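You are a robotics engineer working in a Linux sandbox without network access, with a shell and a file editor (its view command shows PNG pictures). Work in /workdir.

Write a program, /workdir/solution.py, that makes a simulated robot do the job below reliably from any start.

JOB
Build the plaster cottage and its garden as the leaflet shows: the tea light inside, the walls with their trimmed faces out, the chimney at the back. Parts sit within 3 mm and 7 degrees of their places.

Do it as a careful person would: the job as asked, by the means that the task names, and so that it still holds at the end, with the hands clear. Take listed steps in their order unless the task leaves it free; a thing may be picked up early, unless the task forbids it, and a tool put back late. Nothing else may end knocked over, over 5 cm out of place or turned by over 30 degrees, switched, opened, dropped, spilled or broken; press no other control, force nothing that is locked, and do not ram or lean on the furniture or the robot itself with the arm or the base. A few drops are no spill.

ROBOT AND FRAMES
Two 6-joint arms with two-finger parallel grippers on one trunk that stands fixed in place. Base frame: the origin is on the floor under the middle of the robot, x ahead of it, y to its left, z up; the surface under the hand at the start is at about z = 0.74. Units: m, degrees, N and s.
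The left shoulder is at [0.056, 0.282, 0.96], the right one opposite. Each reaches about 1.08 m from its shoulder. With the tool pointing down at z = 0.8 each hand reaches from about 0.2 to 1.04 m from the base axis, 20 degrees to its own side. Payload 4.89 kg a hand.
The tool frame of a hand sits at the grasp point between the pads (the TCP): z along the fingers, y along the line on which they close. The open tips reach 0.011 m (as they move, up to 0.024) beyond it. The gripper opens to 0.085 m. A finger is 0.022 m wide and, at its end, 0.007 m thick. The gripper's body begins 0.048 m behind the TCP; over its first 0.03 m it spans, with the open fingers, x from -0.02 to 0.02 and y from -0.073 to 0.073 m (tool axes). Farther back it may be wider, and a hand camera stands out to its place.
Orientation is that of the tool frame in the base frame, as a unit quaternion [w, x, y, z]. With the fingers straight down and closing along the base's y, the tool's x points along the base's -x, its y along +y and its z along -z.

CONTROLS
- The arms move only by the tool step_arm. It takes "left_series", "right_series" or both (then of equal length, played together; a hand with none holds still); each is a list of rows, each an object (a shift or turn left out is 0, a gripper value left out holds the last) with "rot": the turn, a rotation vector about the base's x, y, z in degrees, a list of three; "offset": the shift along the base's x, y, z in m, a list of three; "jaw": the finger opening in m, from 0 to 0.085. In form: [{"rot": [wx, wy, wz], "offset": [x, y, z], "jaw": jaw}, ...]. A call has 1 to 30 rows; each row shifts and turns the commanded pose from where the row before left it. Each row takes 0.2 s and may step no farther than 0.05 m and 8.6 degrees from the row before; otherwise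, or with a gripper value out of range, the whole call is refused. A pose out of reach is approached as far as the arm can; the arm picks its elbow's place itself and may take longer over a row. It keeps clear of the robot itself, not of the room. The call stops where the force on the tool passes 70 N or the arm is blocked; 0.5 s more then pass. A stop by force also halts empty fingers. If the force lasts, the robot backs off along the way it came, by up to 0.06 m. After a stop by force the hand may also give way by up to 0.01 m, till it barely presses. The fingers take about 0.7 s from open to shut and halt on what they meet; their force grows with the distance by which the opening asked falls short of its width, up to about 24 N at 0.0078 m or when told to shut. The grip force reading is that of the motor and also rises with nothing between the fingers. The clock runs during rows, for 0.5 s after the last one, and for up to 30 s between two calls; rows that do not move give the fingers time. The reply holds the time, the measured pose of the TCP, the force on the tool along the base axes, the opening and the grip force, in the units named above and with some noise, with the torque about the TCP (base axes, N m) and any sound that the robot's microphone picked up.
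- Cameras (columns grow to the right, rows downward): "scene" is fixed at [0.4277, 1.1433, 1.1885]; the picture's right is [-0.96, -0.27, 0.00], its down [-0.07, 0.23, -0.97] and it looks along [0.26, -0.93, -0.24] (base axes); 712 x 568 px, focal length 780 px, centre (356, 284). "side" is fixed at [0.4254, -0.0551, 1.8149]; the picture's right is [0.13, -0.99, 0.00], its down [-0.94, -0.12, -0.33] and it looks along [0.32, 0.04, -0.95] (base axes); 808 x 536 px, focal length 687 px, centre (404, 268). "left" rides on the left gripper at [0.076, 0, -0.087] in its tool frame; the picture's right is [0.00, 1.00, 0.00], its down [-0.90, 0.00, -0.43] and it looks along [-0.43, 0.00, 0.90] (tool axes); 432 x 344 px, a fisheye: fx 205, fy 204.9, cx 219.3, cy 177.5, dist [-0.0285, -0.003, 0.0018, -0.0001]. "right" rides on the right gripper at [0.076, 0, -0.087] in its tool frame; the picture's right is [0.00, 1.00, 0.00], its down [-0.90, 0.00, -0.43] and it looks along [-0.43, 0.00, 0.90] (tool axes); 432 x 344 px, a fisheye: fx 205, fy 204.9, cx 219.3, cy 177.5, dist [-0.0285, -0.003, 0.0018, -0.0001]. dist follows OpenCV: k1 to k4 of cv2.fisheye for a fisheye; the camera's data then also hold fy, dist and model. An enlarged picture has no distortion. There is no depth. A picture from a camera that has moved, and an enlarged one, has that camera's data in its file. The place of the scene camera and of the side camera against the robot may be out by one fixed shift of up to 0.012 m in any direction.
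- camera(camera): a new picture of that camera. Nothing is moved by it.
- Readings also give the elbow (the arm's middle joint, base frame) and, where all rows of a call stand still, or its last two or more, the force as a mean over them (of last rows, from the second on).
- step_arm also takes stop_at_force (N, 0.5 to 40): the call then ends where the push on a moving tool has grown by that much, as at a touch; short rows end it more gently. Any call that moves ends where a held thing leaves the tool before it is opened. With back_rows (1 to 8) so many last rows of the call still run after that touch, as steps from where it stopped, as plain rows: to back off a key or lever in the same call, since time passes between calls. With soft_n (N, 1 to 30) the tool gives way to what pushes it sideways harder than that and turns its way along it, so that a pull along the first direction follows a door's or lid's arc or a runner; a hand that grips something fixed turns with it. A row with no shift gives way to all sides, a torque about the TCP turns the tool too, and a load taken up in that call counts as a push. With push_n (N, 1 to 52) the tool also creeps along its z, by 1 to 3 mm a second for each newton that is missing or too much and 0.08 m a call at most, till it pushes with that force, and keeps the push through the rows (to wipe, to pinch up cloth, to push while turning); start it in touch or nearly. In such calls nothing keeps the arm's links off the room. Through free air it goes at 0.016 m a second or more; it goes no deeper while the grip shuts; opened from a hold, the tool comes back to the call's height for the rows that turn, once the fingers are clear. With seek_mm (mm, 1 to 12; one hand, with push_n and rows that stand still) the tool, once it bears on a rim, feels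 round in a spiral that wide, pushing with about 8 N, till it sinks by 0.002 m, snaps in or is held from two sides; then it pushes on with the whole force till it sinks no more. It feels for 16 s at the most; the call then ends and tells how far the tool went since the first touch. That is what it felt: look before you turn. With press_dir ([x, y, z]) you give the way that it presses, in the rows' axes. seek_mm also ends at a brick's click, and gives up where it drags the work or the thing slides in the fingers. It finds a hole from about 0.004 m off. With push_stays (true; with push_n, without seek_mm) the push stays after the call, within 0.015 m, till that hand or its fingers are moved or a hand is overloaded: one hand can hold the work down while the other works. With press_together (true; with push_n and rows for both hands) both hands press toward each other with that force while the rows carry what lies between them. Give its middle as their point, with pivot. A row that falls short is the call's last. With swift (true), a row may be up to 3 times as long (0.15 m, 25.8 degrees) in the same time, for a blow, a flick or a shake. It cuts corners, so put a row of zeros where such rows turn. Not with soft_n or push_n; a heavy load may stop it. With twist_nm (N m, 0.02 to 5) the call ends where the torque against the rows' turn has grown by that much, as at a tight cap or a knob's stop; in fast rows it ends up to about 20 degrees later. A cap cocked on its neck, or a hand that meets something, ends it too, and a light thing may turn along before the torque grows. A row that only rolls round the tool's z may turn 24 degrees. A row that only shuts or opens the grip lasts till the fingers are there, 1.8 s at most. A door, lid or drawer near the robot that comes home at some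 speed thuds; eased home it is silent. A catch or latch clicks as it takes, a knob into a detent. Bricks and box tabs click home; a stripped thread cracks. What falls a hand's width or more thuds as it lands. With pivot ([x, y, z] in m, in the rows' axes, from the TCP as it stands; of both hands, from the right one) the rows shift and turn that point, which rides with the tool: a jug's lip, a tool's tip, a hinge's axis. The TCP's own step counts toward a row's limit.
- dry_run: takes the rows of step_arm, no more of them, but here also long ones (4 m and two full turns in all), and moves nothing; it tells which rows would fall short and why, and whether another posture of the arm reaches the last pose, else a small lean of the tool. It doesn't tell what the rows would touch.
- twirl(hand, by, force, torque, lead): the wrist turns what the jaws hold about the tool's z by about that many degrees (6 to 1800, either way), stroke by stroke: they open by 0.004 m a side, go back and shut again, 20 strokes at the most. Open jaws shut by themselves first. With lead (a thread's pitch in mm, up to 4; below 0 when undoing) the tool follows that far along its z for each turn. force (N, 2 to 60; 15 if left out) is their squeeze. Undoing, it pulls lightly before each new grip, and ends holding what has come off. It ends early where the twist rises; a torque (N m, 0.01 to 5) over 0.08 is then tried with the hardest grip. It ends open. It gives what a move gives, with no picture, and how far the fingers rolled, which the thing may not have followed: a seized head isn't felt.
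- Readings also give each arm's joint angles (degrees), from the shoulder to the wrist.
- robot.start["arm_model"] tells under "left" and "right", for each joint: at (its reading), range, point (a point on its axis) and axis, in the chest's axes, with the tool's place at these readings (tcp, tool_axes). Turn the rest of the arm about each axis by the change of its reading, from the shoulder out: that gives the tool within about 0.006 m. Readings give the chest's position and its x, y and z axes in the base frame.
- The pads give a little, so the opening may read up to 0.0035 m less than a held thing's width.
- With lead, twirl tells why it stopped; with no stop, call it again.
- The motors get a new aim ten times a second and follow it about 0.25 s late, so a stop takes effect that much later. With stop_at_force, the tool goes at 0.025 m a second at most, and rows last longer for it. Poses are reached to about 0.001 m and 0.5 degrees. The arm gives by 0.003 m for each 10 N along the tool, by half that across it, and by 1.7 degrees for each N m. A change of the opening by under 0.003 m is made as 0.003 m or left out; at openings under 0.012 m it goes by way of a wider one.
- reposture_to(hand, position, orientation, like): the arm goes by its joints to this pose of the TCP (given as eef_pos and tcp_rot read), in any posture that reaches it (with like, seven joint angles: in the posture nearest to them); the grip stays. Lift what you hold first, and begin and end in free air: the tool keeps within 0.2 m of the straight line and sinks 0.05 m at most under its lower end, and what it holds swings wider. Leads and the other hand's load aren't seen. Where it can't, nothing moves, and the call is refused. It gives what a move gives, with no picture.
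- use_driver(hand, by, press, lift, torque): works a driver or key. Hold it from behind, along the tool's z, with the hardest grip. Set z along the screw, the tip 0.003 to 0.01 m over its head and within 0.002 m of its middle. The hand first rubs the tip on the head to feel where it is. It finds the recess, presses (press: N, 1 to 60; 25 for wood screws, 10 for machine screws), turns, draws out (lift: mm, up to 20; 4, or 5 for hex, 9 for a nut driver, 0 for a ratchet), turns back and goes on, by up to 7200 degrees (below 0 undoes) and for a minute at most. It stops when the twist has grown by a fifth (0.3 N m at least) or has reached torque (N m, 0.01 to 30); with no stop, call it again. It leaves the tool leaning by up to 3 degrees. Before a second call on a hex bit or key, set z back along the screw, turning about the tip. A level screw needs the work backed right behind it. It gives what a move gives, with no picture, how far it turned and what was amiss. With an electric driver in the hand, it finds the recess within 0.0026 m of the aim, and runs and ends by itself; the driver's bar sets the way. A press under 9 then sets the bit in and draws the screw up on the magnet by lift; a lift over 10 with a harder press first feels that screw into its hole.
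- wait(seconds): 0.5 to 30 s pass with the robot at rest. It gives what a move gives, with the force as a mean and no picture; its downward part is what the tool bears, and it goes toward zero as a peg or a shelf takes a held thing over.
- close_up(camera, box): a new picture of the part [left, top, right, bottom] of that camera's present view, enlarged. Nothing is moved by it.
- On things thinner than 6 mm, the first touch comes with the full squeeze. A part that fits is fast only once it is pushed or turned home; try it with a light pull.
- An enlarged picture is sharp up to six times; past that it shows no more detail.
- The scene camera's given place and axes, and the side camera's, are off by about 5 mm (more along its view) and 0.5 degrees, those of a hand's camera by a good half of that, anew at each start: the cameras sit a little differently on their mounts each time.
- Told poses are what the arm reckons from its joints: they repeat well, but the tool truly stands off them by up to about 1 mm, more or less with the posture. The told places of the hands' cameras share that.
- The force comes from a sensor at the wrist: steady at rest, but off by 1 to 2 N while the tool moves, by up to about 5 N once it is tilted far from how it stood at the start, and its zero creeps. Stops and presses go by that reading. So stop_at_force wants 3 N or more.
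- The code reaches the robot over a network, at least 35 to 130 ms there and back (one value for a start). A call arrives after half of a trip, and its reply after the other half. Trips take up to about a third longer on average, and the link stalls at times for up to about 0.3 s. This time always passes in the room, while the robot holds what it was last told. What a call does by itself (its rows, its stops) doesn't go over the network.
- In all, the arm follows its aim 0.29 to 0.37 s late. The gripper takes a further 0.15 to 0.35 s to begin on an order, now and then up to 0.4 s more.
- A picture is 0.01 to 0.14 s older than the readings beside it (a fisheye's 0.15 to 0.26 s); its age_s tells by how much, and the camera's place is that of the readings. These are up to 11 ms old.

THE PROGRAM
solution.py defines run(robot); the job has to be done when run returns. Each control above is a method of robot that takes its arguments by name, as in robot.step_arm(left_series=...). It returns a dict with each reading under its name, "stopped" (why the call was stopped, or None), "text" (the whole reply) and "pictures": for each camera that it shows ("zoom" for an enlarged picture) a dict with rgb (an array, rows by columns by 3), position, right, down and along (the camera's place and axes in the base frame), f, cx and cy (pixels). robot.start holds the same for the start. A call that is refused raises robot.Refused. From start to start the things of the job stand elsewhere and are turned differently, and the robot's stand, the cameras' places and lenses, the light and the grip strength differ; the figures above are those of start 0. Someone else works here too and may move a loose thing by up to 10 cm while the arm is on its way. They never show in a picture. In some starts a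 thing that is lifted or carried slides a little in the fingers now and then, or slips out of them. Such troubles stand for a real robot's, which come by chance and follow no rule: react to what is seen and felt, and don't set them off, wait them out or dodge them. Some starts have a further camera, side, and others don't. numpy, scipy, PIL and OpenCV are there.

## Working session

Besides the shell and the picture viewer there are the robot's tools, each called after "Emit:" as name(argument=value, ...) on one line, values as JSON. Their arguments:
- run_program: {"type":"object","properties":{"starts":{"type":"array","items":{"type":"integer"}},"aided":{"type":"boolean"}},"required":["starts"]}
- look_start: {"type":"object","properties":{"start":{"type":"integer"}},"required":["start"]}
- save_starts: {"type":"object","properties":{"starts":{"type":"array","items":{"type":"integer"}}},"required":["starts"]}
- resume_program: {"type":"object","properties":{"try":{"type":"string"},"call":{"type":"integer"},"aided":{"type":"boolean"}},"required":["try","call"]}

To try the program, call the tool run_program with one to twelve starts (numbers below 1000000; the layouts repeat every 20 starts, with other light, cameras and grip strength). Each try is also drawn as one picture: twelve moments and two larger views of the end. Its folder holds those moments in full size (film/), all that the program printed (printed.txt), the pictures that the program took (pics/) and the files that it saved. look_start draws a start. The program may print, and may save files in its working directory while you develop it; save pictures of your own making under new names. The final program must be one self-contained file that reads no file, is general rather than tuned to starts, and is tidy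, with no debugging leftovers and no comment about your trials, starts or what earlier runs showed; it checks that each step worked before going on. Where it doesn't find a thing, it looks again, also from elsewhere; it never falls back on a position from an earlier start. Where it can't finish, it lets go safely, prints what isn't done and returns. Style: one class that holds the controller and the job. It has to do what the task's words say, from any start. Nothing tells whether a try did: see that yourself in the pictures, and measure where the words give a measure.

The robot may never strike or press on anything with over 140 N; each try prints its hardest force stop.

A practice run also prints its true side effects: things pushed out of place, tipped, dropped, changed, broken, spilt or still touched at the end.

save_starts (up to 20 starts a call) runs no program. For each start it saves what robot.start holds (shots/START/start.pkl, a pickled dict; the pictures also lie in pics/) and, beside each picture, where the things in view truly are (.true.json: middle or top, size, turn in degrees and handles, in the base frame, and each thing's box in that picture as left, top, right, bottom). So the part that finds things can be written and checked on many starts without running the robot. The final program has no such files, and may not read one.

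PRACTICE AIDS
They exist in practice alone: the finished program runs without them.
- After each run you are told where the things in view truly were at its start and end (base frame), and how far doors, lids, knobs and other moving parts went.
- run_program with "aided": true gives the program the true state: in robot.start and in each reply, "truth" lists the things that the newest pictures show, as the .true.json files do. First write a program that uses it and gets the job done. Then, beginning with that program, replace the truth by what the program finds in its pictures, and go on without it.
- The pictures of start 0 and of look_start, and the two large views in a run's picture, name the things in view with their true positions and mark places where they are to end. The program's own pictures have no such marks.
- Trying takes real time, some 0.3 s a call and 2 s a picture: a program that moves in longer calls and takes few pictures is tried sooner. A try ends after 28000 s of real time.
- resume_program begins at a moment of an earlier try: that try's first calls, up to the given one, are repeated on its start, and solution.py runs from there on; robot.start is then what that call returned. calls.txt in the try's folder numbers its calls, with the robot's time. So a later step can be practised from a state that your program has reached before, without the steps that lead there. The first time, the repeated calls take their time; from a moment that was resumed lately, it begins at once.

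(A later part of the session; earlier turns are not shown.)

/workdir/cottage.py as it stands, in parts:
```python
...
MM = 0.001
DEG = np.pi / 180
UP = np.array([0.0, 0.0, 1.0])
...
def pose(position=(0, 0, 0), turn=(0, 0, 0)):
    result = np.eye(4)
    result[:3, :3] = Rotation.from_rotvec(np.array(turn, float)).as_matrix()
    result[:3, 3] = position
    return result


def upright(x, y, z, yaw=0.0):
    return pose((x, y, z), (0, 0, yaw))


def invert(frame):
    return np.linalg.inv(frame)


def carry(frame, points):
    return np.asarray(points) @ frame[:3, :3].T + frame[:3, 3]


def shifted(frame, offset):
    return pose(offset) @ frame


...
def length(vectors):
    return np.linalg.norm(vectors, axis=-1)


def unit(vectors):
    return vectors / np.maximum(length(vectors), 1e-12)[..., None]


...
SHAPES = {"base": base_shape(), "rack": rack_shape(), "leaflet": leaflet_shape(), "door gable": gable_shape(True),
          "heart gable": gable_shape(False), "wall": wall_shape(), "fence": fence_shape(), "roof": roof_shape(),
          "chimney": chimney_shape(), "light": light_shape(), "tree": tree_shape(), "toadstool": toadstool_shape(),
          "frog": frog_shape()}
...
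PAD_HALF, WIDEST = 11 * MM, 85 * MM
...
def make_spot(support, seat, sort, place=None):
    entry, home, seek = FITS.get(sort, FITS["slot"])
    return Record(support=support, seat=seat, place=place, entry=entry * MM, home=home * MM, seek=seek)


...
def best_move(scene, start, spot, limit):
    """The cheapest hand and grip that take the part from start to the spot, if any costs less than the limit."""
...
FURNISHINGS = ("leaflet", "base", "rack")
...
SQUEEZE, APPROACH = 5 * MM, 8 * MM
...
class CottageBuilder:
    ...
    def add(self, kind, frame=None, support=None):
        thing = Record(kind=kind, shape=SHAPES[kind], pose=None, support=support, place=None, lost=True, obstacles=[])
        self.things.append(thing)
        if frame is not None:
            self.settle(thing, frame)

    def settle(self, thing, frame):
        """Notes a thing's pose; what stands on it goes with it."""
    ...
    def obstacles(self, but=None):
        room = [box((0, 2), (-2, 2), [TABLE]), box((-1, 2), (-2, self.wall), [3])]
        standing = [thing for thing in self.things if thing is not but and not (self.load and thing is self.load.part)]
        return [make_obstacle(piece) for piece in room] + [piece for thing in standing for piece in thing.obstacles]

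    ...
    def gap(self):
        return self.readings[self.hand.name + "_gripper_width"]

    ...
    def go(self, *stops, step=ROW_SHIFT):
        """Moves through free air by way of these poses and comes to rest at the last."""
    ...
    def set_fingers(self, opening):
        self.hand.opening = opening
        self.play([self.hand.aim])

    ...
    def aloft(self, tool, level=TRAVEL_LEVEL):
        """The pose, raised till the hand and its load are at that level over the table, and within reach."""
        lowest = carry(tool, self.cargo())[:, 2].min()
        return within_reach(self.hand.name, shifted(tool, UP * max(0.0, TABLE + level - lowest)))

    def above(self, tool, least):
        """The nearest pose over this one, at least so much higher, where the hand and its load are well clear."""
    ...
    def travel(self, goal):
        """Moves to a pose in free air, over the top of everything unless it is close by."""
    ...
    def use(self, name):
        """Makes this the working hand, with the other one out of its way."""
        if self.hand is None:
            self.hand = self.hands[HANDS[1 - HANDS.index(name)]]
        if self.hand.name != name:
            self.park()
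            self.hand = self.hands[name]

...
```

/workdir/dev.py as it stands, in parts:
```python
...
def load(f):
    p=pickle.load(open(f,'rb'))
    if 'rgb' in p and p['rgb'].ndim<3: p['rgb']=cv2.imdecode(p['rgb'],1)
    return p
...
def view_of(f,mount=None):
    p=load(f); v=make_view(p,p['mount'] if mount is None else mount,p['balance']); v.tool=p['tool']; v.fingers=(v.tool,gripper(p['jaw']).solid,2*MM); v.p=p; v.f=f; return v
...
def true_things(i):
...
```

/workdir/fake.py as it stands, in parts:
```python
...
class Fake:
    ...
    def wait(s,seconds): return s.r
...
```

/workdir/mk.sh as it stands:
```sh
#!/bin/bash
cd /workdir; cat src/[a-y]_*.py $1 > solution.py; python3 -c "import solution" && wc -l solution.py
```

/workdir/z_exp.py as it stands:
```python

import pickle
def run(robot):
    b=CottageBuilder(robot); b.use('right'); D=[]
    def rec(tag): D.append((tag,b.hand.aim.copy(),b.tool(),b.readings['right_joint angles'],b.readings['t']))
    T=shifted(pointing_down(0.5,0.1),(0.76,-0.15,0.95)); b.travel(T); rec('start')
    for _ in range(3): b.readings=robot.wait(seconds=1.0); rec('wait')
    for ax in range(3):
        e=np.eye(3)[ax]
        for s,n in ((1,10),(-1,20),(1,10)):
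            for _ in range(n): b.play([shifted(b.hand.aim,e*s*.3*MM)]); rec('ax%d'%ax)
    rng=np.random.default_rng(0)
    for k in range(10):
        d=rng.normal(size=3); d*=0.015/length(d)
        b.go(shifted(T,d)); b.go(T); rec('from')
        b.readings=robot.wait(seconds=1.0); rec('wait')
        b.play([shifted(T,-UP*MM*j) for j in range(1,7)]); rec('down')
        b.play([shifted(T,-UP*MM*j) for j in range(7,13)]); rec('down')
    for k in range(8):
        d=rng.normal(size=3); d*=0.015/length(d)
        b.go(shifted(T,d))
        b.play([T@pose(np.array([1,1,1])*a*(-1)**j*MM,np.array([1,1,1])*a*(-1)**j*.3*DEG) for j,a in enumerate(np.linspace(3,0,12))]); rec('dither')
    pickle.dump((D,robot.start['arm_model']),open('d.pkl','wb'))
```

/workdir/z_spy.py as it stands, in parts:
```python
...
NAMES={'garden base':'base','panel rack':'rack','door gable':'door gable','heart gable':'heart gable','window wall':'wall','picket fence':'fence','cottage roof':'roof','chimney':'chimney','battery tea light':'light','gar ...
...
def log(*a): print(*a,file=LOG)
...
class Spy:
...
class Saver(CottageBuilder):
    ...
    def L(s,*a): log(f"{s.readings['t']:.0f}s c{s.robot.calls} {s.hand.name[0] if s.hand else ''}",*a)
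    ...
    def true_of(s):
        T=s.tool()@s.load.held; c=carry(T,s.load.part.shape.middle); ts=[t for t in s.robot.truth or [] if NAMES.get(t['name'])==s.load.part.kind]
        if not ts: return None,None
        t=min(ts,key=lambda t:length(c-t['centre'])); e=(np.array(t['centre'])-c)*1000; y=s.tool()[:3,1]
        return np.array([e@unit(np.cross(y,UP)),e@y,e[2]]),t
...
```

```bash
cd /workdir && cat z_spy.py > z_exp.py && cat >> z_exp.py <<'E'


def true_pose(t):
    k=NAMES[t['name']]; T=upright(*t['centre'],t['yaw']*DEG)
    mid=np.array([0,0.0965,0.1325]) if k=='leaflet' else SHAPES[k].middle
    T=T@pose(-mid); T[2,3]=t['foot_top_z'][0]; return k,T
class Exp(Saver):
    def rise(s,least=0.02):
        if s.load and not hasattr(s.load,'e'): s.load.e=s.true_of()[0]; s.load.z0=s.tool()[2,3]; s.load.t0=s.readings['t']
        CottageBuilder.rise(s,least)
    def feel(s,d,st): return CottageBuilder.feel(s,d,st)
    def play(s,tools,**o):
        a=s.hand.aim; r=CottageBuilder.play(s,tools,**o)
        if s.load and getattr(s.load,'e',None) is not None:
            e,t=s.true_of()
            if t and (length(e-s.load.e)>1.9 or not r):
                s.L('  EV',s.n,s.load.part.kind,e-s.load.e,'tilt',t['tilt'],'gap %.1f'%(s.gap()*1000),'z %.3f'%t['centre'][2],'dt %.1f'%(s.readings['t']-s.load.t0),'h',np.rint([(T[2,3]-s.load.z0)*1000 for T in [a]+tools[:12]]).astype(int)); s.load.e=e
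        return r
    def build(s):
        s.use('right'); s.things=[]; s.wall=-0.62
        tr=list(s.robot.truth)
        for t in tr:
            if t['name'] in NAMES: s.add(*true_pose(t))
        s.base=None
        parts=[t for t in s.things if t.kind not in FURNISHINGS]
        rng=np.random.default_rng(int(abs(s.tool()[0,3])*1e5)); s.n=0; moves={}
        for it in range(60):
            if s.n>=20 or not parts: break
            part=parts[rng.integers(len(parts))]
            c=carry(part.pose,part.shape.middle); ts=[t for t in s.robot.truth if NAMES.get(t['name'])==part.kind]
            if not ts: continue
            t=min(ts,key=lambda t:length(c-t['centre']))
            if t['tilt']>3: continue
            s.settle(part,true_pose(t)[1])
            sc=Record(kind=part.kind,obstacles=s.obstacles(part),hand='right',known={})
            m=best_move(sc,part.pose,make_spot(s.table,invert(s.table.pose)@part.pose,'table'),6)
            if not m or m.hand!='right': continue
            s.n+=1
            try:
                tool=part.pose@m.grip.tool; s.hand.opening=m.grip.opening
                s.travel(s.above(tool,0.02)); s.go(tool,step=0.015); s.set_fingers(m.grip.width-SQUEEZE)
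                s.load=Record(part=part,grip=m.grip,held=invert(m.grip.tool)); s.rise(0.022)
                up=s.aloft(s.hand.aim); far=shifted(up,[-0.12,0.1*np.sign(-0.2-up[1,3]),0.02])
                s.go(up,far); s.robot.wait(seconds=1.5); s.go(up)
                e,t=s.true_of(); y=s.tool()[:3,1]; fix=-(e[0]*unit(np.cross(y,UP))+e[2]*UP)*MM*(length(e)>1.9)
                s.go(shifted(tool,fix+UP*0.012),step=0.03); s.feel(0.0115,2*MM); s.set_fingers(m.grip.opening); s.load=None; s.rise()
            except Setback as x:
                s.L('SETBACK',s.n,part.kind,str(x)[:80]); s.load=None; s.readings=s.robot.wait(seconds=1)
                c=carry(part.pose,part.shape.middle); ts=[t for t in s.robot.truth if NAMES.get(t['name'])==part.kind]
                if ts: t=min(ts,key=lambda t:length(c-t['centre'])); s.L('   LANDED',(t['centre']-c)*1000,'tilt',t['tilt'])
                s.hand.opening=WIDEST; s.rise(0.05); s.L('   truth',[(t['name'],t['tilt']) for t in s.robot.truth if t['tilt']>3 and t['name']!='leaflet'])
        s.L('done',s.n)
def run(robot):
    b=Exp(Spy(robot))
    try: b.build()
    except Exception: log(traceback.format_exc()); print(traceback.format_exc()[-100:])
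E
./mk.sh z_exp.py
```

```text
1645 solution.py
```

Emit:
run_program(starts=[4,104,100,101,102,103,105,106], aided=true)

```text
start 4: the program ran to its end; ended at 399 s after 217 calls; force stops 0; side effects: none; picture: runs/019_start4/film.png
truly, at the start (base frame, m): garden base middle [0.836, -0.141, 0.748], turned -93.0 degrees; door gable middle [0.879, 0.207, 0.797], turned -105.0 degrees; heart gable middle [0.849, 0.099, 0.797], turned -105.0 degrees; window wall middle [0.816, 0.224, 0.776], turned -105.0 degrees; picket fence middle [0.753, 0.242, 0.768], turned -105.0 degrees; window wall middle [0.786, 0.116, 0.776], turned -105.0 degrees; picket fence middle [0.724, 0.134, 0.768], turned -105.0 degrees; cottage roof middle [0.749, -0.543, 0.78], turned 109.0 degrees; chimney middle [0.869, -0.319, 0.754], turned -176.0 degrees; battery tea light middle [0.651, 0.068, 0.758], turned -4.0 degrees; garden tree middle [0.68, -0.043, 0.772], turned -15.0 degrees; garden tree middle [0.811, -0.336, 0.772], turned 23.0 degrees; toadstool middle [0.68, -0.301, 0.758], turned -163.0 degrees; pond frog middle [0.856, -0.403, 0.746], turned 93.0 degrees; panel rack middle [0.801, 0.17, 0.748], turned -105.0 degrees; gift bow cast middle [0.677, 0.421, 0.746], turned -75.0 degrees
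truly, at the end (base frame, m): garden base middle [0.836, -0.141, 0.748], turned -93.0 degrees; door gable middle [0.879, 0.207, 0.797], turned -105.0 degrees; heart gable middle [0.849, 0.099, 0.797], turned -105.0 degrees; window wall middle [0.816, 0.224, 0.776], turned -105.0 degrees; picket fence middle [0.753, 0.242, 0.768], turned -105.0 degrees; window wall middle [0.762, 0.122, 0.761], turned -106.0 degrees; picket fence middle [0.724, 0.133, 0.768], turned -105.0 degrees; cottage roof middle [0.749, -0.543, 0.78], turned 109.0 degrees; chimney middle [0.869, -0.319, 0.754], turned -176.0 degrees; battery tea light middle [0.652, 0.069, 0.758], turned -1.0 degrees; garden tree middle [0.68, -0.043, 0.772], turned -15.0 degrees; garden tree middle [0.811, -0.336, 0.772], turned 20.0 degrees; toadstool middle [0.68, -0.3, 0.758], turned -162.0 degrees; pond frog middle [0.856, -0.404, 0.746], turned 91.0 degrees; leaflet middle [1.051, -0.232, 0.873], turned -88.0 degrees; mini sanding block middle [0.61, 0.64, 0.748], turned -78.0 degrees

start 104: the program ran to its end; ended at 404 s after 221 calls; force stops 0; side effects: none; picture: runs/019_start104/film.png
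truly, at the start (base frame, m): garden base middle [0.836, -0.141, 0.748], turned -93.0 degrees; door gable middle [0.879, 0.207, 0.797], turned -105.0 degrees; heart gable middle [0.849, 0.099, 0.797], turned -105.0 degrees; window wall middle [0.816, 0.224, 0.776], turned -105.0 degrees; picket fence middle [0.753, 0.242, 0.768], turned -105.0 degrees; window wall middle [0.786, 0.116, 0.776], turned -105.0 degrees; picket fence middle [0.724, 0.134, 0.768], turned -105.0 degrees; cottage roof middle [0.749, -0.543, 0.78], turned 109.0 degrees; chimney middle [0.869, -0.319, 0.754], turned -176.0 degrees; battery tea light middle [0.651, 0.068, 0.758], turned -4.0 degrees; garden tree middle [0.68, -0.043, 0.772], turned -15.0 degrees; garden tree middle [0.811, -0.336, 0.772], turned 23.0 degrees; toadstool middle [0.68, -0.301, 0.758], turned -163.0 degrees; pond frog middle [0.856, -0.403, 0.746], turned 93.0 degrees; gift bow cast middle [0.677, 0.421, 0.746], turned -75.0 degrees; panel rack middle [0.801, 0.17, 0.748], turned -105.0 degrees
truly, at the end (base frame, m): garden base middle [0.836, -0.141, 0.748], turned -93.0 degrees; door gable middle [0.879, 0.207, 0.797], turned -105.0 degrees; heart gable middle [0.849, 0.099, 0.797], turned -105.0 degrees; window wall middle [0.816, 0.224, 0.776], turned -105.0 degrees; picket fence middle [0.753, 0.242, 0.768], turned -105.0 degrees; window wall middle [0.786, 0.116, 0.776], turned -105.0 degrees; picket fence middle [0.724, 0.134, 0.768], turned -105.0 degrees; cottage roof middle [0.749, -0.543, 0.78], turned 109.0 degrees; chimney middle [0.869, -0.319, 0.754], turned -176.0 degrees; battery tea light middle [0.653, 0.068, 0.758], turned -1.0 degrees; garden tree middle [0.68, -0.043, 0.772], turned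 -12.0 degrees; garden tree middle [0.811, -0.336, 0.772], turned 22.0 degrees; toadstool middle [0.68, -0.3, 0.758], turned -163.0 degrees; pond frog middle [0.777, -0.39, 0.746], turned 103.0 degrees; leaflet middle [1.051, -0.232, 0.873], turned -88.0 degrees; mini sanding block middle [0.61, 0.64, 0.748], turned -78.0 degrees

start 100: the program ran to its end; ended at 388 s after 221 calls; force stops 0; side effects: none; picture: runs/019_start100/film.png
truly, at the start (base frame, m): garden base middle [0.825, -0.091, 0.748], turned -87.0 degrees; door gable middle [0.822, 0.287, 0.797], turned -61.0 degrees; heart gable middle [0.875, 0.188, 0.797], turned -61.0 degrees; window wall middle [0.765, 0.256, 0.776], turned -61.0 degrees; picket fence middle [0.708, 0.224, 0.768], turned -61.0 degrees; window wall middle [0.818, 0.157, 0.776], turned -61.0 degrees; picket fence middle [0.761, 0.126, 0.768], turned -61.0 degrees; cottage roof middle [0.745, -0.31, 0.78], turned -84.0 degrees; chimney middle [0.971, -0.479, 0.754], turned 64.0 degrees; battery tea light middle [0.667, 0.021, 0.758], turned -141.0 degrees; garden tree middle [0.65, -0.17, 0.772], turned 34.0 degrees; garden tree middle [0.671, -0.455, 0.772], turned -132.0 degrees; toadstool middle [0.626, -0.246, 0.758], turned -36.0 degrees; pond frog middle [0.652, -0.059, 0.746], turned 97.0 degrees; panel rack middle [0.792, 0.206, 0.748], turned -61.0 degrees
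truly, at the end (base frame, m): garden base middle [0.825, -0.091, 0.748], turned -87.0 degrees; door gable middle [0.822, 0.287, 0.797], turned -61.0 degrees; heart gable middle [0.875, 0.188, 0.797], turned -61.0 degrees; window wall middle [0.765, 0.256, 0.776], turned -61.0 degrees; picket fence middle [0.708, 0.224, 0.768], turned -61.0 degrees; window wall middle [0.818, 0.157, 0.776], turned -61.0 degrees; picket fence middle [0.761, 0.126, 0.768], turned -61.0 degrees; cottage roof middle [0.744, -0.308, 0.78], turned -84.0 degrees; chimney middle [0.971, -0.479, 0.754], turned 64.0 degrees; battery tea light middle [0.667, 0.025, 0.758], turned -143.0 degrees; garden tree middle [0.649, -0.169, 0.772], turned 33.0 degrees; garden tree middle [0.674, -0.454, 0.772], turned -129.0 degrees; toadstool middle [0.653, -0.306, 0.758], turned -33.0 degrees; pond frog middle [0.651, -0.06, 0.746], turned 95.0 degrees; panel rack middle [0.792, 0.206, 0.748], turned -61.0 degrees; leaflet middle [1.089, -0.002, 0.873], turned -105.0 degrees

start 101: the program ran to its end; ended at 447 s after 222 calls; force stops 0; side effects: none; picture: runs/019_start101/film.png
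truly, at the start (base frame, m): garden base middle [0.868, -0.186, 0.748], turned 96.0 degrees; door gable middle [0.892, 0.119, 0.797], turned -95.0 degrees; heart gable middle [0.882, 0.007, 0.797], turned -95.0 degrees; window wall middle [0.827, 0.124, 0.776], turned -95.0 degrees; picket fence middle [0.762, 0.13, 0.768], turned -95.0 degrees; window wall middle [0.817, 0.013, 0.776], turned -95.0 degrees; picket fence middle [0.752, 0.019, 0.768], turned -95.0 degrees; cottage roof middle [0.876, -0.421, 0.78], turned 4.0 degrees; chimney middle [0.946, -0.525, 0.754], turned -87.0 degrees; battery tea light middle [0.712, -0.134, 0.758], turned -131.0 degrees; garden tree middle [0.734, -0.359, 0.772], turned -173.0 degrees; garden tree middle [0.763, -0.523, 0.772], turned 166.0 degrees; toadstool middle [0.682, -0.063, 0.758], turned -173.0 degrees; pond frog middle [0.725, -0.292, 0.746], turned 75.0 degrees; gift bow cast middle [0.727, 0.371, 0.746], turned -75.0 degrees; gift butterfly cast middle [0.727, 0.46, 0.746], turned -110.0 degrees
truly, at the end (base frame, m): garden base middle [0.868, -0.186, 0.748], turned 96.0 degrees; door gable middle [0.891, 0.119, 0.797], turned -95.0 degrees; heart gable middle [0.88, 0.007, 0.797], turned -95.0 degrees; window wall middle [0.826, 0.125, 0.776], turned -95.0 degrees; picket fence middle [0.762, 0.131, 0.768], turned -95.0 degrees; window wall middle [0.815, 0.012, 0.776], turned -95.0 degrees; picket fence middle [0.75, 0.02, 0.768], turned -95.0 degrees; cottage roof middle [0.876, -0.422, 0.78], turned 4.0 degrees; chimney middle [0.946, -0.524, 0.754], turned -88.0 degrees; battery tea light middle [0.712, -0.135, 0.758], turned -132.0 degrees; garden tree middle [0.659, -0.306, 0.756], turned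 -122.0 degrees; garden tree middle [0.763, -0.523, 0.772], turned 166.0 degrees; toadstool middle [0.682, -0.063, 0.758], turned -172.0 degrees; pond frog middle [0.724, -0.292, 0.746], turned 74.0 degrees; panel rack middle [0.821, 0.069, 0.748], turned -95.0 degrees; leaflet middle [1.138, -0.191, 0.873], turned -83.0 degrees

start 102: the program ran to its end; ended at 420 s after 221 calls; force stops 0; side effects: none; picture: runs/019_start102/film.png
truly, at the start (base frame, m): garden base middle [0.756, -0.179, 0.748], turned -76.0 degrees; door gable middle [0.722, 0.157, 0.797], turned -80.0 degrees; heart gable middle [0.741, 0.047, 0.797], turned -80.0 degrees; window wall middle [0.658, 0.146, 0.776], turned -80.0 degrees; picket fence middle [0.594, 0.135, 0.768], turned -80.0 degrees; window wall middle [0.677, 0.036, 0.776], turned -80.0 degrees; picket fence middle [0.613, 0.024, 0.768], turned -80.0 degrees; cottage roof middle [0.687, -0.58, 0.78], turned 108.0 degrees; chimney middle [0.82, -0.482, 0.754], turned 11.0 degrees; battery tea light middle [0.595, -0.108, 0.758], turned -57.0 degrees; garden tree middle [0.886, -0.52, 0.772], turned 89.0 degrees; garden tree middle [0.939, -0.513, 0.772], turned 78.0 degrees; toadstool middle [0.894, -0.449, 0.758], turned -104.0 degrees; pond frog middle [0.598, -0.22, 0.746], turned -32.0 degrees; panel rack middle [0.668, 0.091, 0.748], turned -80.0 degrees; gift bow cast middle [0.677, 0.371, 0.746], turned -75.0 degrees
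truly, at the end (base frame, m): garden base middle [0.756, -0.179, 0.748], turned -76.0 degrees; door gable middle [0.722, 0.158, 0.797], turned -80.0 degrees; heart gable middle [0.741, 0.048, 0.797], turned -80.0 degrees; window wall middle [0.658, 0.146, 0.776], turned -80.0 degrees; picket fence middle [0.595, 0.134, 0.768], turned -80.0 degrees; window wall middle [0.678, 0.036, 0.776], turned -80.0 degrees; picket fence middle [0.613, 0.024, 0.768], turned -80.0 degrees; cottage roof middle [0.687, -0.58, 0.78], turned 108.0 degrees; chimney middle [0.82, -0.482, 0.754], turned 11.0 degrees; battery tea light middle [0.595, -0.109, 0.758], turned -57.0 degrees; garden tree middle [0.886, -0.519, 0.772], turned 89.0 degrees; garden tree middle [0.939, -0.513, 0.772], turned 78.0 degrees; toadstool middle [0.973, -0.454, 0.758], turned -115.0 degrees; pond frog middle [0.597, -0.22, 0.746], turned -33.0 degrees; panel rack middle [0.668, 0.091, 0.748], turned -80.0 degrees; gift bow cast middle [0.677, 0.371, 0.746], turned -75.0 degrees

start 103: the program ran to its end; ended at 428 s after 221 calls; force stops 0; side effects: none; picture: runs/019_start103/film.png
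truly, at the start (base frame, m): garden base middle [0.764, -0.179, 0.748], turned 89.0 degrees; door gable middle [0.74, 0.182, 0.797], turned -108.0 degrees; heart gable middle [0.706, 0.075, 0.797], turned -108.0 degrees; window wall middle [0.678, 0.202, 0.776], turned -108.0 degrees; picket fence middle [0.616, 0.222, 0.768], turned -108.0 degrees; window wall middle [0.644, 0.096, 0.776], turned -108.0 degrees; picket fence middle [0.582, 0.116, 0.768], turned -108.0 degrees; cottage roof middle [0.778, -0.434, 0.78], turned -62.0 degrees; chimney middle [0.947, -0.576, 0.754], turned 87.0 degrees; battery tea light middle [0.584, -0.174, 0.758], turned 173.0 degrees; garden tree middle [0.584, -0.436, 0.772], turned -5.0 degrees; garden tree middle [0.658, -0.544, 0.772], turned 121.0 degrees; toadstool middle [0.54, -0.38, 0.758], turned -143.0 degrees; pond frog middle [0.626, -0.043, 0.746], turned 62.0 degrees; panel rack middle [0.661, 0.149, 0.748], turned -108.0 degrees; gift bow cast middle [0.627, 0.421, 0.746], turned -75.0 degrees
truly, at the end (base frame, m): garden base middle [0.764, -0.179, 0.748], turned 89.0 degrees; door gable middle [0.741, 0.182, 0.797], turned -108.0 degrees; heart gable middle [0.706, 0.076, 0.797], turned -108.0 degrees; window wall middle [0.679, 0.202, 0.776], turned -108.0 degrees; picket fence middle [0.617, 0.222, 0.768], turned -108.0 degrees; window wall middle [0.643, 0.096, 0.776], turned -108.0 degrees; picket fence middle [0.583, 0.116, 0.768], turned -108.0 degrees; cottage roof middle [0.778, -0.434, 0.78], turned -62.0 degrees; chimney middle [0.947, -0.576, 0.754], turned 87.0 degrees; battery tea light middle [0.584, -0.174, 0.758], turned 173.0 degrees; garden tree middle [0.584, -0.436, 0.772], turned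 -6.0 degrees; garden tree middle [0.658, -0.543, 0.772], turned 120.0 degrees; toadstool middle [0.54, -0.38, 0.758], turned -143.0 degrees; pond frog middle [0.626, -0.041, 0.746], turned 59.0 degrees; panel rack middle [0.661, 0.149, 0.748], turned -108.0 degrees; gift heart cast middle [0.711, 0.424, 0.746], turned -50.0 degrees

start 105: the program ran to its end; ended at 400 s after 212 calls; force stops 0; side effects: none; picture: runs/019_start105/film.png
truly, at the start (base frame, m): garden base middle [0.875, -0.189, 0.748], turned -93.0 degrees; door gable middle [0.826, 0.136, 0.797], turned -84.0 degrees; heart gable middle [0.837, 0.025, 0.797], turned -84.0 degrees; window wall middle [0.761, 0.129, 0.776], turned -84.0 degrees; picket fence middle [0.696, 0.123, 0.768], turned -84.0 degrees; window wall middle [0.773, 0.018, 0.776], turned -84.0 degrees; picket fence middle [0.708, 0.011, 0.768], turned -84.0 degrees; cottage roof middle [0.829, -0.416, 0.78], turned 35.0 degrees; chimney middle [1.014, -0.517, 0.754], turned -43.0 degrees; battery tea light middle [0.735, -0.226, 0.758], turned -119.0 degrees; garden tree middle [0.863, -0.618, 0.772], turned -65.0 degrees; garden tree middle [0.613, -0.345, 0.772], turned -149.0 degrees; toadstool middle [0.676, -0.366, 0.758], turned -84.0 degrees; pond frog middle [0.646, -0.453, 0.746], turned 68.0 degrees; panel rack middle [0.767, 0.074, 0.748], turned -84.0 degrees; gift bow cast middle [0.727, 0.371, 0.746], turned -75.0 degrees
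truly, at the end (base frame, m): garden base middle [0.875, -0.189, 0.748], turned -93.0 degrees; door gable middle [0.826, 0.136, 0.797], turned -84.0 degrees; heart gable middle [0.837, 0.025, 0.797], turned -84.0 degrees; window wall middle [0.738, 0.112, 0.761], turned -88.0 degrees; picket fence middle [0.697, 0.122, 0.768], turned -84.0 degrees; window wall middle [0.773, 0.019, 0.776], turned -84.0 degrees; picket fence middle [0.708, 0.011, 0.768], turned -84.0 degrees; cottage roof middle [0.82, -0.423, 0.78], turned 35.0 degrees; chimney middle [1.015, -0.519, 0.754], turned -43.0 degrees; battery tea light middle [0.735, -0.226, 0.758], turned -117.0 degrees; garden tree middle [0.863, -0.618, 0.772], turned -65.0 degrees; garden tree middle [0.613, -0.345, 0.772], turned -149.0 degrees; toadstool middle [0.676, -0.366, 0.758], turned -83.0 degrees; pond frog middle [0.646, -0.454, 0.746], turned 65.0 degrees; leaflet middle [1.1, -0.237, 0.873], turned -86.0 degrees

start 106: the program ran to its end; ended at 408 s after 221 calls; force stops 0; side effects: none; picture: runs/019_start106/film.png
truly, at the start (base frame, m): garden base middle [0.725, -0.013, 0.748], turned -2.0 degrees; door gable middle [0.86, 0.31, 0.797], turned -96.0 degrees; heart gable middle [0.848, 0.199, 0.797], turned -96.0 degrees; window wall middle [0.795, 0.317, 0.776], turned -96.0 degrees; picket fence middle [0.73, 0.324, 0.768], turned -96.0 degrees; window wall middle [0.783, 0.206, 0.776], turned -96.0 degrees; picket fence middle [0.718, 0.213, 0.768], turned -96.0 degrees; cottage roof middle [0.717, -0.272, 0.78], turned -132.0 degrees; chimney middle [0.805, -0.154, 0.754], turned 63.0 degrees; battery tea light middle [0.564, 0.094, 0.758], turned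 42.0 degrees; garden tree middle [0.536, -0.331, 0.772], turned 139.0 degrees; garden tree middle [0.592, -0.482, 0.772], turned 83.0 degrees; toadstool middle [0.608, 0.19, 0.758], turned -73.0 degrees; pond frog middle [0.574, -0.154, 0.746], turned 106.0 degrees; gift bow cast middle [0.627, 0.521, 0.746], turned -75.0 degrees; gift heart cast middle [0.711, 0.523, 0.746], turned -50.0 degrees
truly, at the end (base frame, m): garden base middle [0.725, -0.013, 0.748], turned -2.0 degrees; door gable middle [0.86, 0.31, 0.797], turned -96.0 degrees; heart gable middle [0.848, 0.199, 0.797], turned -96.0 degrees; window wall middle [0.795, 0.317, 0.776], turned -96.0 degrees; picket fence middle [0.73, 0.324, 0.768], turned -96.0 degrees; window wall middle [0.783, 0.206, 0.776], turned -96.0 degrees; picket fence middle [0.718, 0.213, 0.768], turned -96.0 degrees; cottage roof middle [0.717, -0.271, 0.78], turned -132.0 degrees; chimney middle [0.803, -0.154, 0.754], turned 63.0 degrees; battery tea light middle [0.564, 0.094, 0.758], turned 36.0 degrees; garden tree middle [0.536, -0.331, 0.772], turned 139.0 degrees; garden tree middle [0.592, -0.48, 0.772], turned 82.0 degrees; toadstool middle [0.609, 0.19, 0.758], turned -68.0 degrees; pond frog middle [0.574, -0.154, 0.746], turned 106.0 degrees; panel rack middle [0.789, 0.262, 0.748], turned -96.0 degrees; gift bow cast middle [0.627, 0.521, 0.746], turned -75.0 degrees
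```

```bash
cd /workdir; for s in 4 104 100 101 102 103 105 106; do echo "== $s"; cat runs/019_start$s/log.txt | sed 's/stopped in row/row/; s/(right hand): the held thing left the tool.*/LEFT/; s/  */ /g' | cut -c1-170; done
```

```text
== 4
37s c17 r EV 2 fence [ 0. -0.3 -4.7] tilt 0 gap 7.9 z 0.900 dt 3.6 h [ 22 53 85 117 122 127 132 137 137]
186s c97 r EV 9 fence [-0.1 -0. -4.5] tilt 0 gap 7.9 z 0.775 dt 9.0 h [116 90 64 38 12 12]
188s c98 r EV 9 fence [-0.2 -0.3 -0.2] tilt 0 gap 7.9 z 0.768 dt 10.9 h [12 10 8 6 4 2 0]
220s c116 r EV 11 tree [-0.2 -0.4 -3.3] tilt 0 gap 31.6 z 0.914 dt 3.5 h [ 22 57 91 125 130 135 140 145 145]
318s c171 r EV 16 light [ 1.1 0.3 -3. ] tilt 0 gap 35.2 z 0.900 dt 3.7 h [ 22 57 91 125 130 135 140 145 145]
 STOP 182 row 4 LEFT
336s c182 r EV 17 wall [ 23.5 7.8 -137.4] tilt 90 gap 5.3 z 0.761 dt 2.8 h [ 22 54 85 117 122 127 132 137 137]
336s c182 r SETBACK 17 wall the arm was stopped: row 4 LEFT
338s c183 r LANDED [-24. 6. -15.1] tilt 90
340s c184 r truth [('window wall', 90)]
399s c217 r done 20
== 104
49s c28 r EV 3 tree [ 0.3 -0.4 -5.3] tilt 0 gap 31.5 z 0.911 dt 3.6 h [ 22 56 91 125 130 135 140 145 145]
68s c39 r EV 4 light [-1. 0.4 -5.8] tilt 0 gap 34.7 z 0.897 dt 3.6 h [ 22 56 90 125 130 135 140 145 145]
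116s c65 r EV 6 toadstool [-0.5 -0.2 -0.1] tilt 0 gap 32.0 z 0.758 dt 11.5 h [11 9 7 6 4 2 0]
149s c82 r EV 8 frog [ 0.2 -0.1 -22. ] tilt 0 gap 23.2 z 0.746 dt 1.3 h [ 0 11 22 22]
151s c83 r EV 8 frog [ 106.6 115.1 -123.1] tilt 0 gap 23.2 z 0.746 dt 3.6 h [ 22 56 90 125 130 135 140 145 145]
155s c85 r EV 8 frog [-106.9 -114.6 20.9] tilt 0 gap 23.2 z 0.746 dt 7.4 h [145 140 135 130 125 125]
156s c86 r EV 8 frog [-16.4 -0.9 -12.5] tilt 0 gap 23.2 z 0.746 dt 8.5 h [124 136 136]
158s c87 r EV 8 frog [-0.3 0.3 11.2] tilt 0 gap 23.2 z 0.746 dt 10.4 h [136 135 133 131 129 127 125]
330s c181 r EV 17 frog [-1.9 -0.5 0.1] tilt 1 gap 28.1 z 0.768 dt 1.3 h [ 0 11 22 22]
377s c206 r EV 19 wall [ 0.3 -0.2 -6.7] tilt 0 gap 9.9 z 0.886 dt 7.3 h [136 131 126 121 116 116]
404s c221 r done 20
== 100
45s c27 r EV 3 toadstool [ 0.5 -0.1 -21.9] tilt 0 gap 27.2 z 0.758 dt 1.2 h [ 0 11 22 22]
48s c28 r EV 3 toadstool [ 102.6 -116.6 -123.3] tilt 0 gap 27.2 z 0.758 dt 3.5 h [ 22 56 90 125 130 135 140 145 145]
51s c30 r EV 3 toadstool [-102.8 117.1 20.8] tilt 0 gap 27.2 z 0.758 dt 7.1 h [145 140 135 130 125 125]
52s c31 r EV 3 toadstool [ 16.5 -0.5 -11.6] tilt 0 gap 27.2 z 0.758 dt 8.2 h [125 136 136]
54s c32 r EV 3 toadstool [-0. -0.3 10.8] tilt 0 gap 27.2 z 0.758 dt 10.0 h [136 134 132 131 129 127 125]
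388s c221 r done 20
== 101
184s c93 r EV 9 tree [ 0.3 0.1 -21.6] tilt 93 gap 27.2 z 0.756 dt 1.3 h [ 0 11 22 22]
186s c94 r EV 9 tree [ 131.7 -82.1 -123.6] tilt 93 gap 27.2 z 0.756 dt 3.7 h [ 22 56 90 125 130 135 140 145 145]
190s c96 r EV 9 tree [-132.8 81.6 20.7] tilt 93 gap 27.2 z 0.756 dt 7.5 h [145 140 135 130 125 125]
191s c97 r EV 9 tree [ 51.8 -200. -12.1] tilt 0 gap 27.2 z 0.772 dt 9.0 h [125 134 143 153 153]
193s c98 r EV 9 tree [-0.2 -0.1 11.5] tilt 0 gap 27.2 z 0.772 dt 11.0 h [153 151 149 147 145 143 141]
445s c221 r EV 20 wall [-0.4 0.2 -2.3] tilt 0 gap 19.6 z 0.776 dt 13.4 h [1 1]
447s c222 r done 20
== 102
10s c5 r EV 1 toadstool [ 0.2 -0.3 -22.5] tilt 0 gap 27.2 z 0.758 dt 1.3 h [ 0 11 22 22]
13s c6 r EV 1 toadstool [ 155.7 12. -122.7] tilt 0 gap 27.2 z 0.758 dt 3.6 h [ 22 56 91 125 130 135 140 145 145]
16s c8 r EV 1 toadstool [-155.4 -11.3 19.9] tilt 0 gap 27.2 z 0.758 dt 7.3 h [145 140 135 130 125 125]
18s c9 r EV 1 toadstool [ 60.3 0.2 -12.4] tilt 0 gap 27.2 z 0.758 dt 8.8 h [125 129 133 137 137]
20s c10 r EV 1 toadstool [-0.1 -0. 11.9] tilt 0 gap 27.2 z 0.758 dt 10.6 h [137 135 134 132 130 128 126]
210s c110 r EV 10 wall [-0.3 -0.1 -2.2] tilt 0 gap 19.2 z 0.776 dt 11.9 h [1 1]
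418s c219 r EV 20 fence [ 0.3 0. -0.4] tilt 0 gap 8.1 z 0.774 dt 10.6 h [11 9 7 5 3 1 0]
419s c220 r EV 20 fence [-2.2 -0.6 -6. ] tilt 0 gap 16.8 z 0.768 dt 11.9 h [6 6]
420s c221 r done 20
== 103
382s c198 r EV 18 wall [-0.1 0.8 -1.9] tilt 0 gap 19.7 z 0.776 dt 12.7 h [1 1]
428s c221 r done 20
== 105
231s c119 r EV 11 fence [-0.3 -0.3 -3.6] tilt 1 gap 8.0 z 0.776 dt 9.1 h [117 91 65 38 12 12]
233s c120 r EV 11 fence [-0. 0.1 0. ] tilt 0 gap 8.0 z 0.768 dt 11.1 h [12 10 8 6 4 2 1]
292s c152 r EV 14 fence [-0.4 -0. -5.1] tilt 1 gap 8.0 z 0.775 dt 9.1 h [117 90 64 38 12 12]
294s c153 r EV 14 fence [-0.3 -0.9 -0.2] tilt 0 gap 8.0 z 0.768 dt 11.0 h [12 10 8 6 4 2 0]
 STOP 160 row 5 LEFT
304s c160 r EV 15 wall [ 9.5 -13.7 -136.9] tilt 90 gap 4.1 z 0.761 dt 2.9 h [ 22 53 85 116 121 126 131 136 136]
304s c160 r SETBACK 15 wall the arm was stopped: row 5 LEFT
306s c161 r LANDED [-23. -17. -15.1] tilt 90
308s c162 r truth [('window wall', 90)]
325s c170 r EV 16 chimney [-1.2 0.2 -1.8] tilt 3 gap 24.8 z 0.765 dt 9.2 h [123 96 68 41 13 13]
 STOP 210 row 3 LEFT
397s c210 r EV 20 roof [ 0.1 -11.8 -22.2] tilt 0 gap 17.2 z 0.780 dt 1.5 h [ 0 11 22 22]
397s c210 r SETBACK 20 roof the arm was stopped: row 3 LEFT
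398s c211 r LANDED [-9. -7. 0.] tilt 0
400s c212 r truth [('window wall', 90)]
400s c212 r done 20
== 106
39s c22 r EV 2 toadstool [-0.2 2.6 -1. ] tilt 0 gap 41.2 z 0.758 dt 12.4 h [0 0]
408s c221 r done 20
```

```bash
cd /workdir && cat > mv.py <<'E'
import sys
from dev import *
for d in sorted(glob.glob(f'runs/{sys.argv[1]}_start*'),key=lambda d:int(d.split('start')[1])):
    s=int(d.split('start')[1]); t0=[(k,carry(T,SHAPES[k].middle)) for k,T in true_things(s)]
    seen=set(); out=[]
    for f in sorted(glob.glob(d+'/v*.pkl')):
        p=pickle.load(open(f,'rb'))
        for t in p['truth'] or []:
            k=NAMES.get(t['name'])
            if k and k!='leaflet' and abs(t['foot_top_z'][0]-0.74)<0.002:
                dd=min([length(np.array(t['centre'])-c) for a,c in t0 if a==k] or [9])
                key=(k,round(dd*100))
                if 0.008<dd<5 and key not in seen: seen.add(key); out.append(f"{os.path.basename(f)[:4]} t{p['t']:.0f} {k} {dd*1000:.0f}mm tilt {t['tilt']}")
    print(s,out)
E
python3 mv.py 018; ls runs/019_start101/film | head -20; sed -n 86,96p runs/019_start101/calls.txt | cut -c1-200
```

```text
1 []
2 []
3 []
4 ['v050 t341 roof 10mm tilt 0']
5 []
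6 []
7 []
8 []
00_0s.png
01_26s.png
02_55s.png
03_74s.png
04_97s.png
05_123s.png
06_156s.png
07_193s.png
08_241s.png
09_289s.png
10_360s.png
11_447s.png
86 171.1 s step_arm
87 173.1 s step_arm
88 174.4 s step_arm
89 175.9 s step_arm
90 179.2 s step_arm
91 180.7 s step_arm
92 182.3 s step_arm
93 183.6 s step_arm
94 186.0 s step_arm
95 188.1 s wait
96 189.8 s step_arm
```

View /workdir/runs/019_start101/film.png

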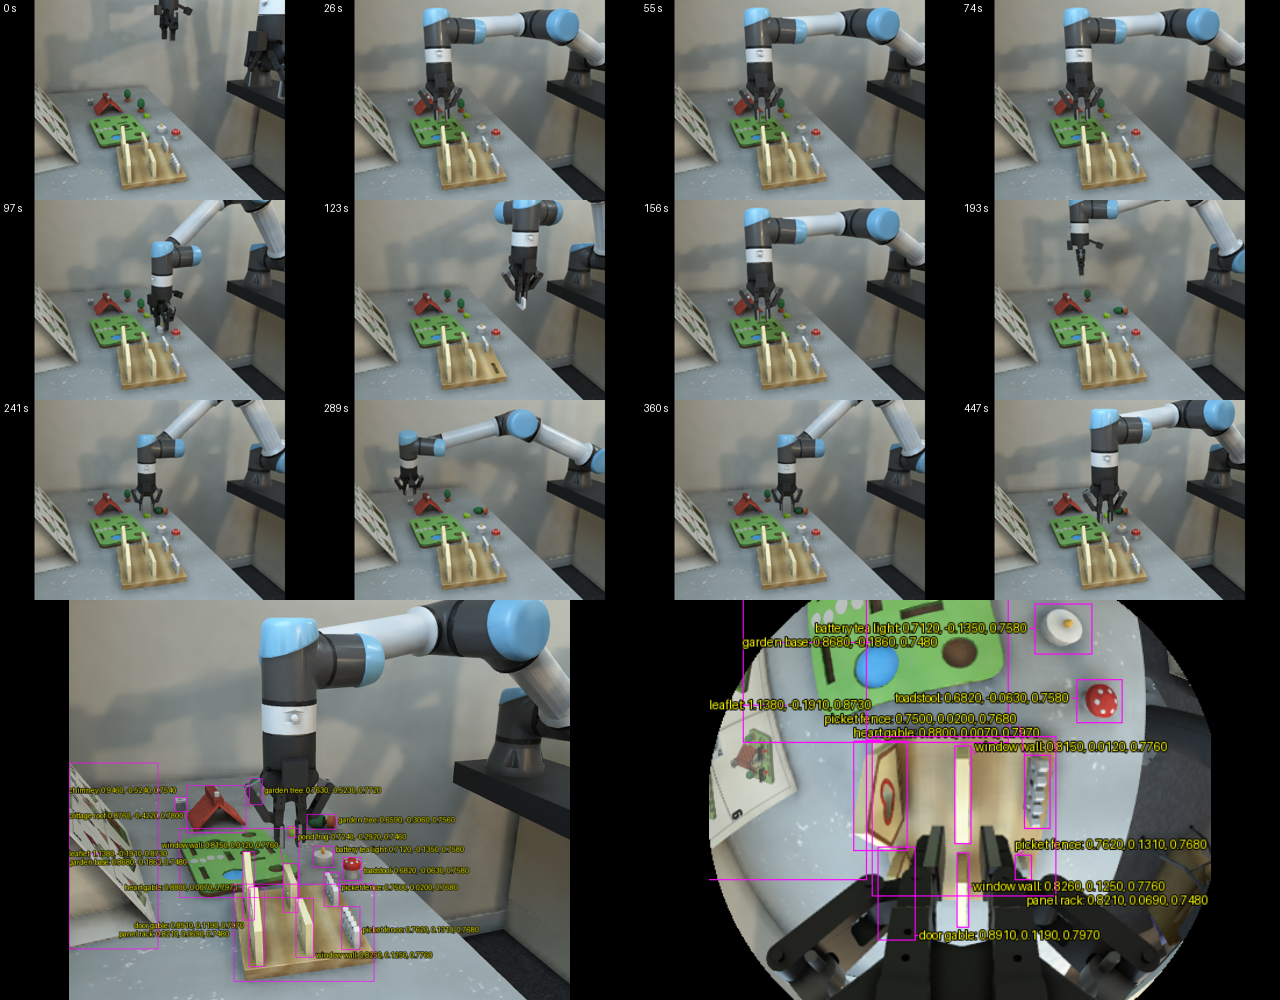

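```bash
cd /workdir && f(){ grep -E '^[0-9]+s|STOP|SOUND' runs/018_start$1/log.txt | sed -n "/PLAN $2/,/misfit/p" | sed 's/  */ /g' | cut -c1-150; }; f 3 "left wall"; echo; f 6 roof; echo; f 2 "right tree" | tail -n 8; python3 -c "
from dev import *
for n in (5,42,59): v=view_of('runs/018_start1/v%03d.pkl'%n); print(v.size,v.focal)"
```

```text
166s c99 r == PLAN left wall right cost 0.8 [ -0. 0. 55.5 -0. 0. 180. ] at [ 643.2 96.9 -107.5]
168s c101 r v31 confirm rack merit 0.89 share 1.00 n 407 d [ 0.2 -0.3 0. ] err [1.1 0.2 0. ] yaw -0.2 tilt 0
168s c101 r v31 confirm wall merit 0.44 share 0.88 n 195 d [ 0.8 -1.2 -0.7] err [ 0.3 -0.5 0.1] yaw -0.2 tilt 0
176s c103 r feel True [-0.1 0.2 1. 0.3 0.2 0.3] [-0.2 -0.5 0.3]
178s c105 r gripped wall [ 0.6 -0. 0.9] gap 9.9 32.4
184s c109 r v33 in hand wall centre [-0.7 2.3] foot -0.6 turn -0.2 true [-0. 0.2 0. ] tilt 0
184s c109 r v33 confirm base merit 0.99 share 1.00 n 497 d [ 0.1 -0.2 0. ] err [0.6 0.3 0. ] yaw -0.2 tilt 0
186s c111 r v34 in hand wall centre [-0.6 2. ] foot -0.6 turn -0.0 true [-0.4 0.2 0. ] tilt 0
186s c111 r v34 confirm base merit 0.97 share 0.98 n 357 d [-0.3 0.2 0.1] err [0.4 0.5 0. ] yaw -0.1 tilt 0
188s c113 r line 2 [ 0.2 0.1 -0.1] [-0.2 0.1 0.2] spare 201 elbow 82
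190s c114 r feel False load [ 0.9 -0.8 66.1 -0.1 -0. 0.1] [ 0.4 -1.6 -0.2]
192s c116 r v35 in hand wall centre [-0.6 2.1] foot -0.5 turn -0.1 true [ 0.2 -0.7 0.2] tilt 0
192s c116 r v35 confirm base merit 0.97 share 0.98 n 354 d [ 0.2 -0.3 -0. ] err [0.6 0.2 0. ] yaw -0.1 tilt 0
197s c121 r line 5 [ 0.1 0.2 -0. ] [-0.3 -0.1 0.2] spare 201 elbow 82
200s c122 r feel False load [ 0.4 -0.4 65.8 -0.3 -0.2 0.1] [-0.1 -0.8 0. ]
201s c124 r v36 in hand wall centre [-0.6 2. ] foot -0.5 turn -0.2 true [ 0.3 -0.5 0.9] tilt 0
201s c124 r v36 confirm base merit 0.94 share 0.95 n 353 d [-0.1 0.1 -0. ] err [0.5 0.3 0. ] yaw -0.1 tilt 0
203s c126 r line 2 [ 0.2 0.3 -0.1] [-0. -0.1 0.2] spare 200 elbow 82
206s c127 r feel False load [ 0.2 -0.3 66.2 0.1 -0.2 0.2] [-0.2 -1.5 0.7]
207s c129 r v37 in hand wall centre [-0.6 2.1] foot -0.6 turn -0.1 true [-0.2 -0.1 0.9] tilt 0
207s c129 r v37 confirm base merit 0.99 share 1.00 n 365 d [ 0.3 -0.2 -0. ] err [0.7 0. 0. ] yaw -0.2 tilt 0
208s c130 r line 1 [ 0. -0.3 -0.4] [-0. 0. -0.2] spare 202 elbow 82
220s c132 r feel False load [ 0.4 -0. 7.9 -0. 0. -0.2] [ 0.2 -0.7 0.7]
225s c136 r v38 confirm base merit 0.98 share 0.99 n 466 d [-0. 0.2 0. ] err [0.7 0.2 0. ] yaw -0.1 tilt 0
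225s c136 r v38 confirm wall merit 0.45 share 0.91 n 147 d [-0.3 -0.2 -0.3] err [0. 0.1 0.1] yaw -0.4 tilt 0
225s c136 r misfit 0.14 [-0.3 -0.2 0. 0. 0. -0.3]

254s c152 l == PLAN roof right cost 0.7 [ -0. -0. 80.3 -0. 0. -90. ] at [ 717.5 -271.9 -131.6]
262s c155 r v44 confirm roof merit 0.88 share 0.90 n 451 d [-0.2 0.5 -0.1] err [0.3 0.6 0. ] yaw 0.3 tilt 0
266s c157 r feel True [ 0.1 -0.8 -0.2 0. 0. -0. ] [-0.4 -0.4 0.5]
269s c159 r gripped roof [ 0.1 0.1 -0.1] gap 22.1 25.1
276s c162 r v45 in hand roof centre [-1. 0.5] foot 0.2 turn -1.7 true [ 1. 0. -0.] tilt 0
276s c162 r v45 confirm base merit 0.99 share 0.99 n 453 d [0.4 0.6 0.3] err [-0.3 0.4 0. ] yaw 0.7 tilt 0
278s c164 r v46 in hand roof centre [-1.8 2.5] foot 0.8 turn -3.7 true [0.6 0.2 0.1] tilt 2
278s c164 r v46 confirm base merit 0.99 share 1.00 n 499 d [-0.1 -0.2 -0.3] err [-0.4 0.1 0. ] yaw 0.4 tilt 0
284s c169 r line 5 [-0.4 0.4 -0.5] [-0. 0.1 0. ] spare 99 elbow 57
287s c170 r feel False load [ 0.1 -0.1 12.7 0.1 0.1 -0.1] [-0.3 0.2 0.4]
289s c172 r v47 in hand roof centre [-1.3 2.3] foot 0.8 turn -3.0 true [ 0.4 -0.1 -0.7] tilt 4
289s c172 r v47 confirm base merit 0.99 share 1.00 n 502 d [-0.1 -0.1 -0. ] err [-0.5 0. 0. ] yaw 0.4 tilt 0
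294s c176 r line 4 [ 0.1 -0.2 -0.6] [-0.3 0.3 -0.1] spare 100 elbow 57
297s c177 r feel False load [-0.3 0.3 11.9 0.2 -0.2 -0. ] [0.5 0.7 0.9]
299s c179 r v48 in hand roof centre [-1.4 1.4] foot 1.0 turn -3.4 true [ 0.1 -0. 0.1] tilt 3
299s c179 r v48 confirm base merit 0.99 share 0.99 n 502 d [-0.1 0.1 -0. ] err [-0.6 0.2 0. ] yaw 0.3 tilt 0
302s c181 r line 2 [-0.2 -0.3 -0.1] [-0.1 -0.2 -0. ] spare 101 elbow 58
305s c182 r feel False load [ 0.2 -0.2 11.2 0.1 -0.1 -0. ] [ 0.2 -0.7 -0.9]
307s c184 r v49 in hand roof centre [-0.8 0.1] foot 0.3 turn -1.5 true [ 0.6 0.6 -0. ] tilt 3
307s c184 r v49 confirm base merit 0.99 share 0.99 n 503 d [0.2 0.2 0. ] err [-0.4 0.3 0. ] yaw 0.4 tilt 0
308s c185 r line 1 [-0.2 0.3 0. ] [-0.1 -0. -0.1] spare 106 elbow 59
312s c186 r feel False load [-0.4 0.3 8.6 -0.1 -0. -0.1] [ 0.6 0.7 -1.1]
318s c190 r v50 confirm base merit 0.84 share 0.91 n 508 d [0.4 0.4 0. ] err [0. 0.7 0. ] yaw 0.4 tilt 0
318s c190 r v50 confirm roof merit 0.77 share 0.88 n 451 d [0.1 0.4 0.7] err [ 0.9 1.1 -1.5] yaw 0.1 tilt 0
318s c190 r misfit 0.14 [ 0.1 0.4 -0. 0. 0. 0.7]

374s c213 r v56 in hand tree centre [0. 0.] foot 0.0 turn 0.0 true [-0.7 -0.3 -2.1] tilt 0
374s c213 r v56 confirm base merit 0.66 share 0.99 n 127 d [ 0.1 -0.2 0.2] err [-0. -1.5 0. ] yaw -0.2 tilt 0
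377s c215 r line 2 [ 0.2 -0.3 -0.1] [-0.4 -0.3 -0.2] spare 136 elbow 67
379s c216 r feel False load [-0.1 1. 14.8 -0.1 -0.1 -0.1] [-0.2 0.4 0.5]
382s c217 r SEEK [-0.8 0.3 -6.6] it sank and bears again, or is held from two sides; the com
388s c221 r v57 confirm base merit 0.65 share 0.98 n 80 d [-0.6 -0.1 -0.1] err [-0.6 -1.6 0. ] yaw -0.3 tilt 0
388s c221 r v57 confirm tree merit 0.97 share 0.98 n 88 d [ 0. -0.4 0. ] err [ 0.3 -1.2 0. ] yaw 0.0 tilt 0
388s c221 r misfit 0.14 [ 0.4 -0.1 0. 0. 0. -165. ]
[432 432] [409.4 409.4]
[432 432] [234.4 234.4]
[432 432] [556.2 556.2]
```

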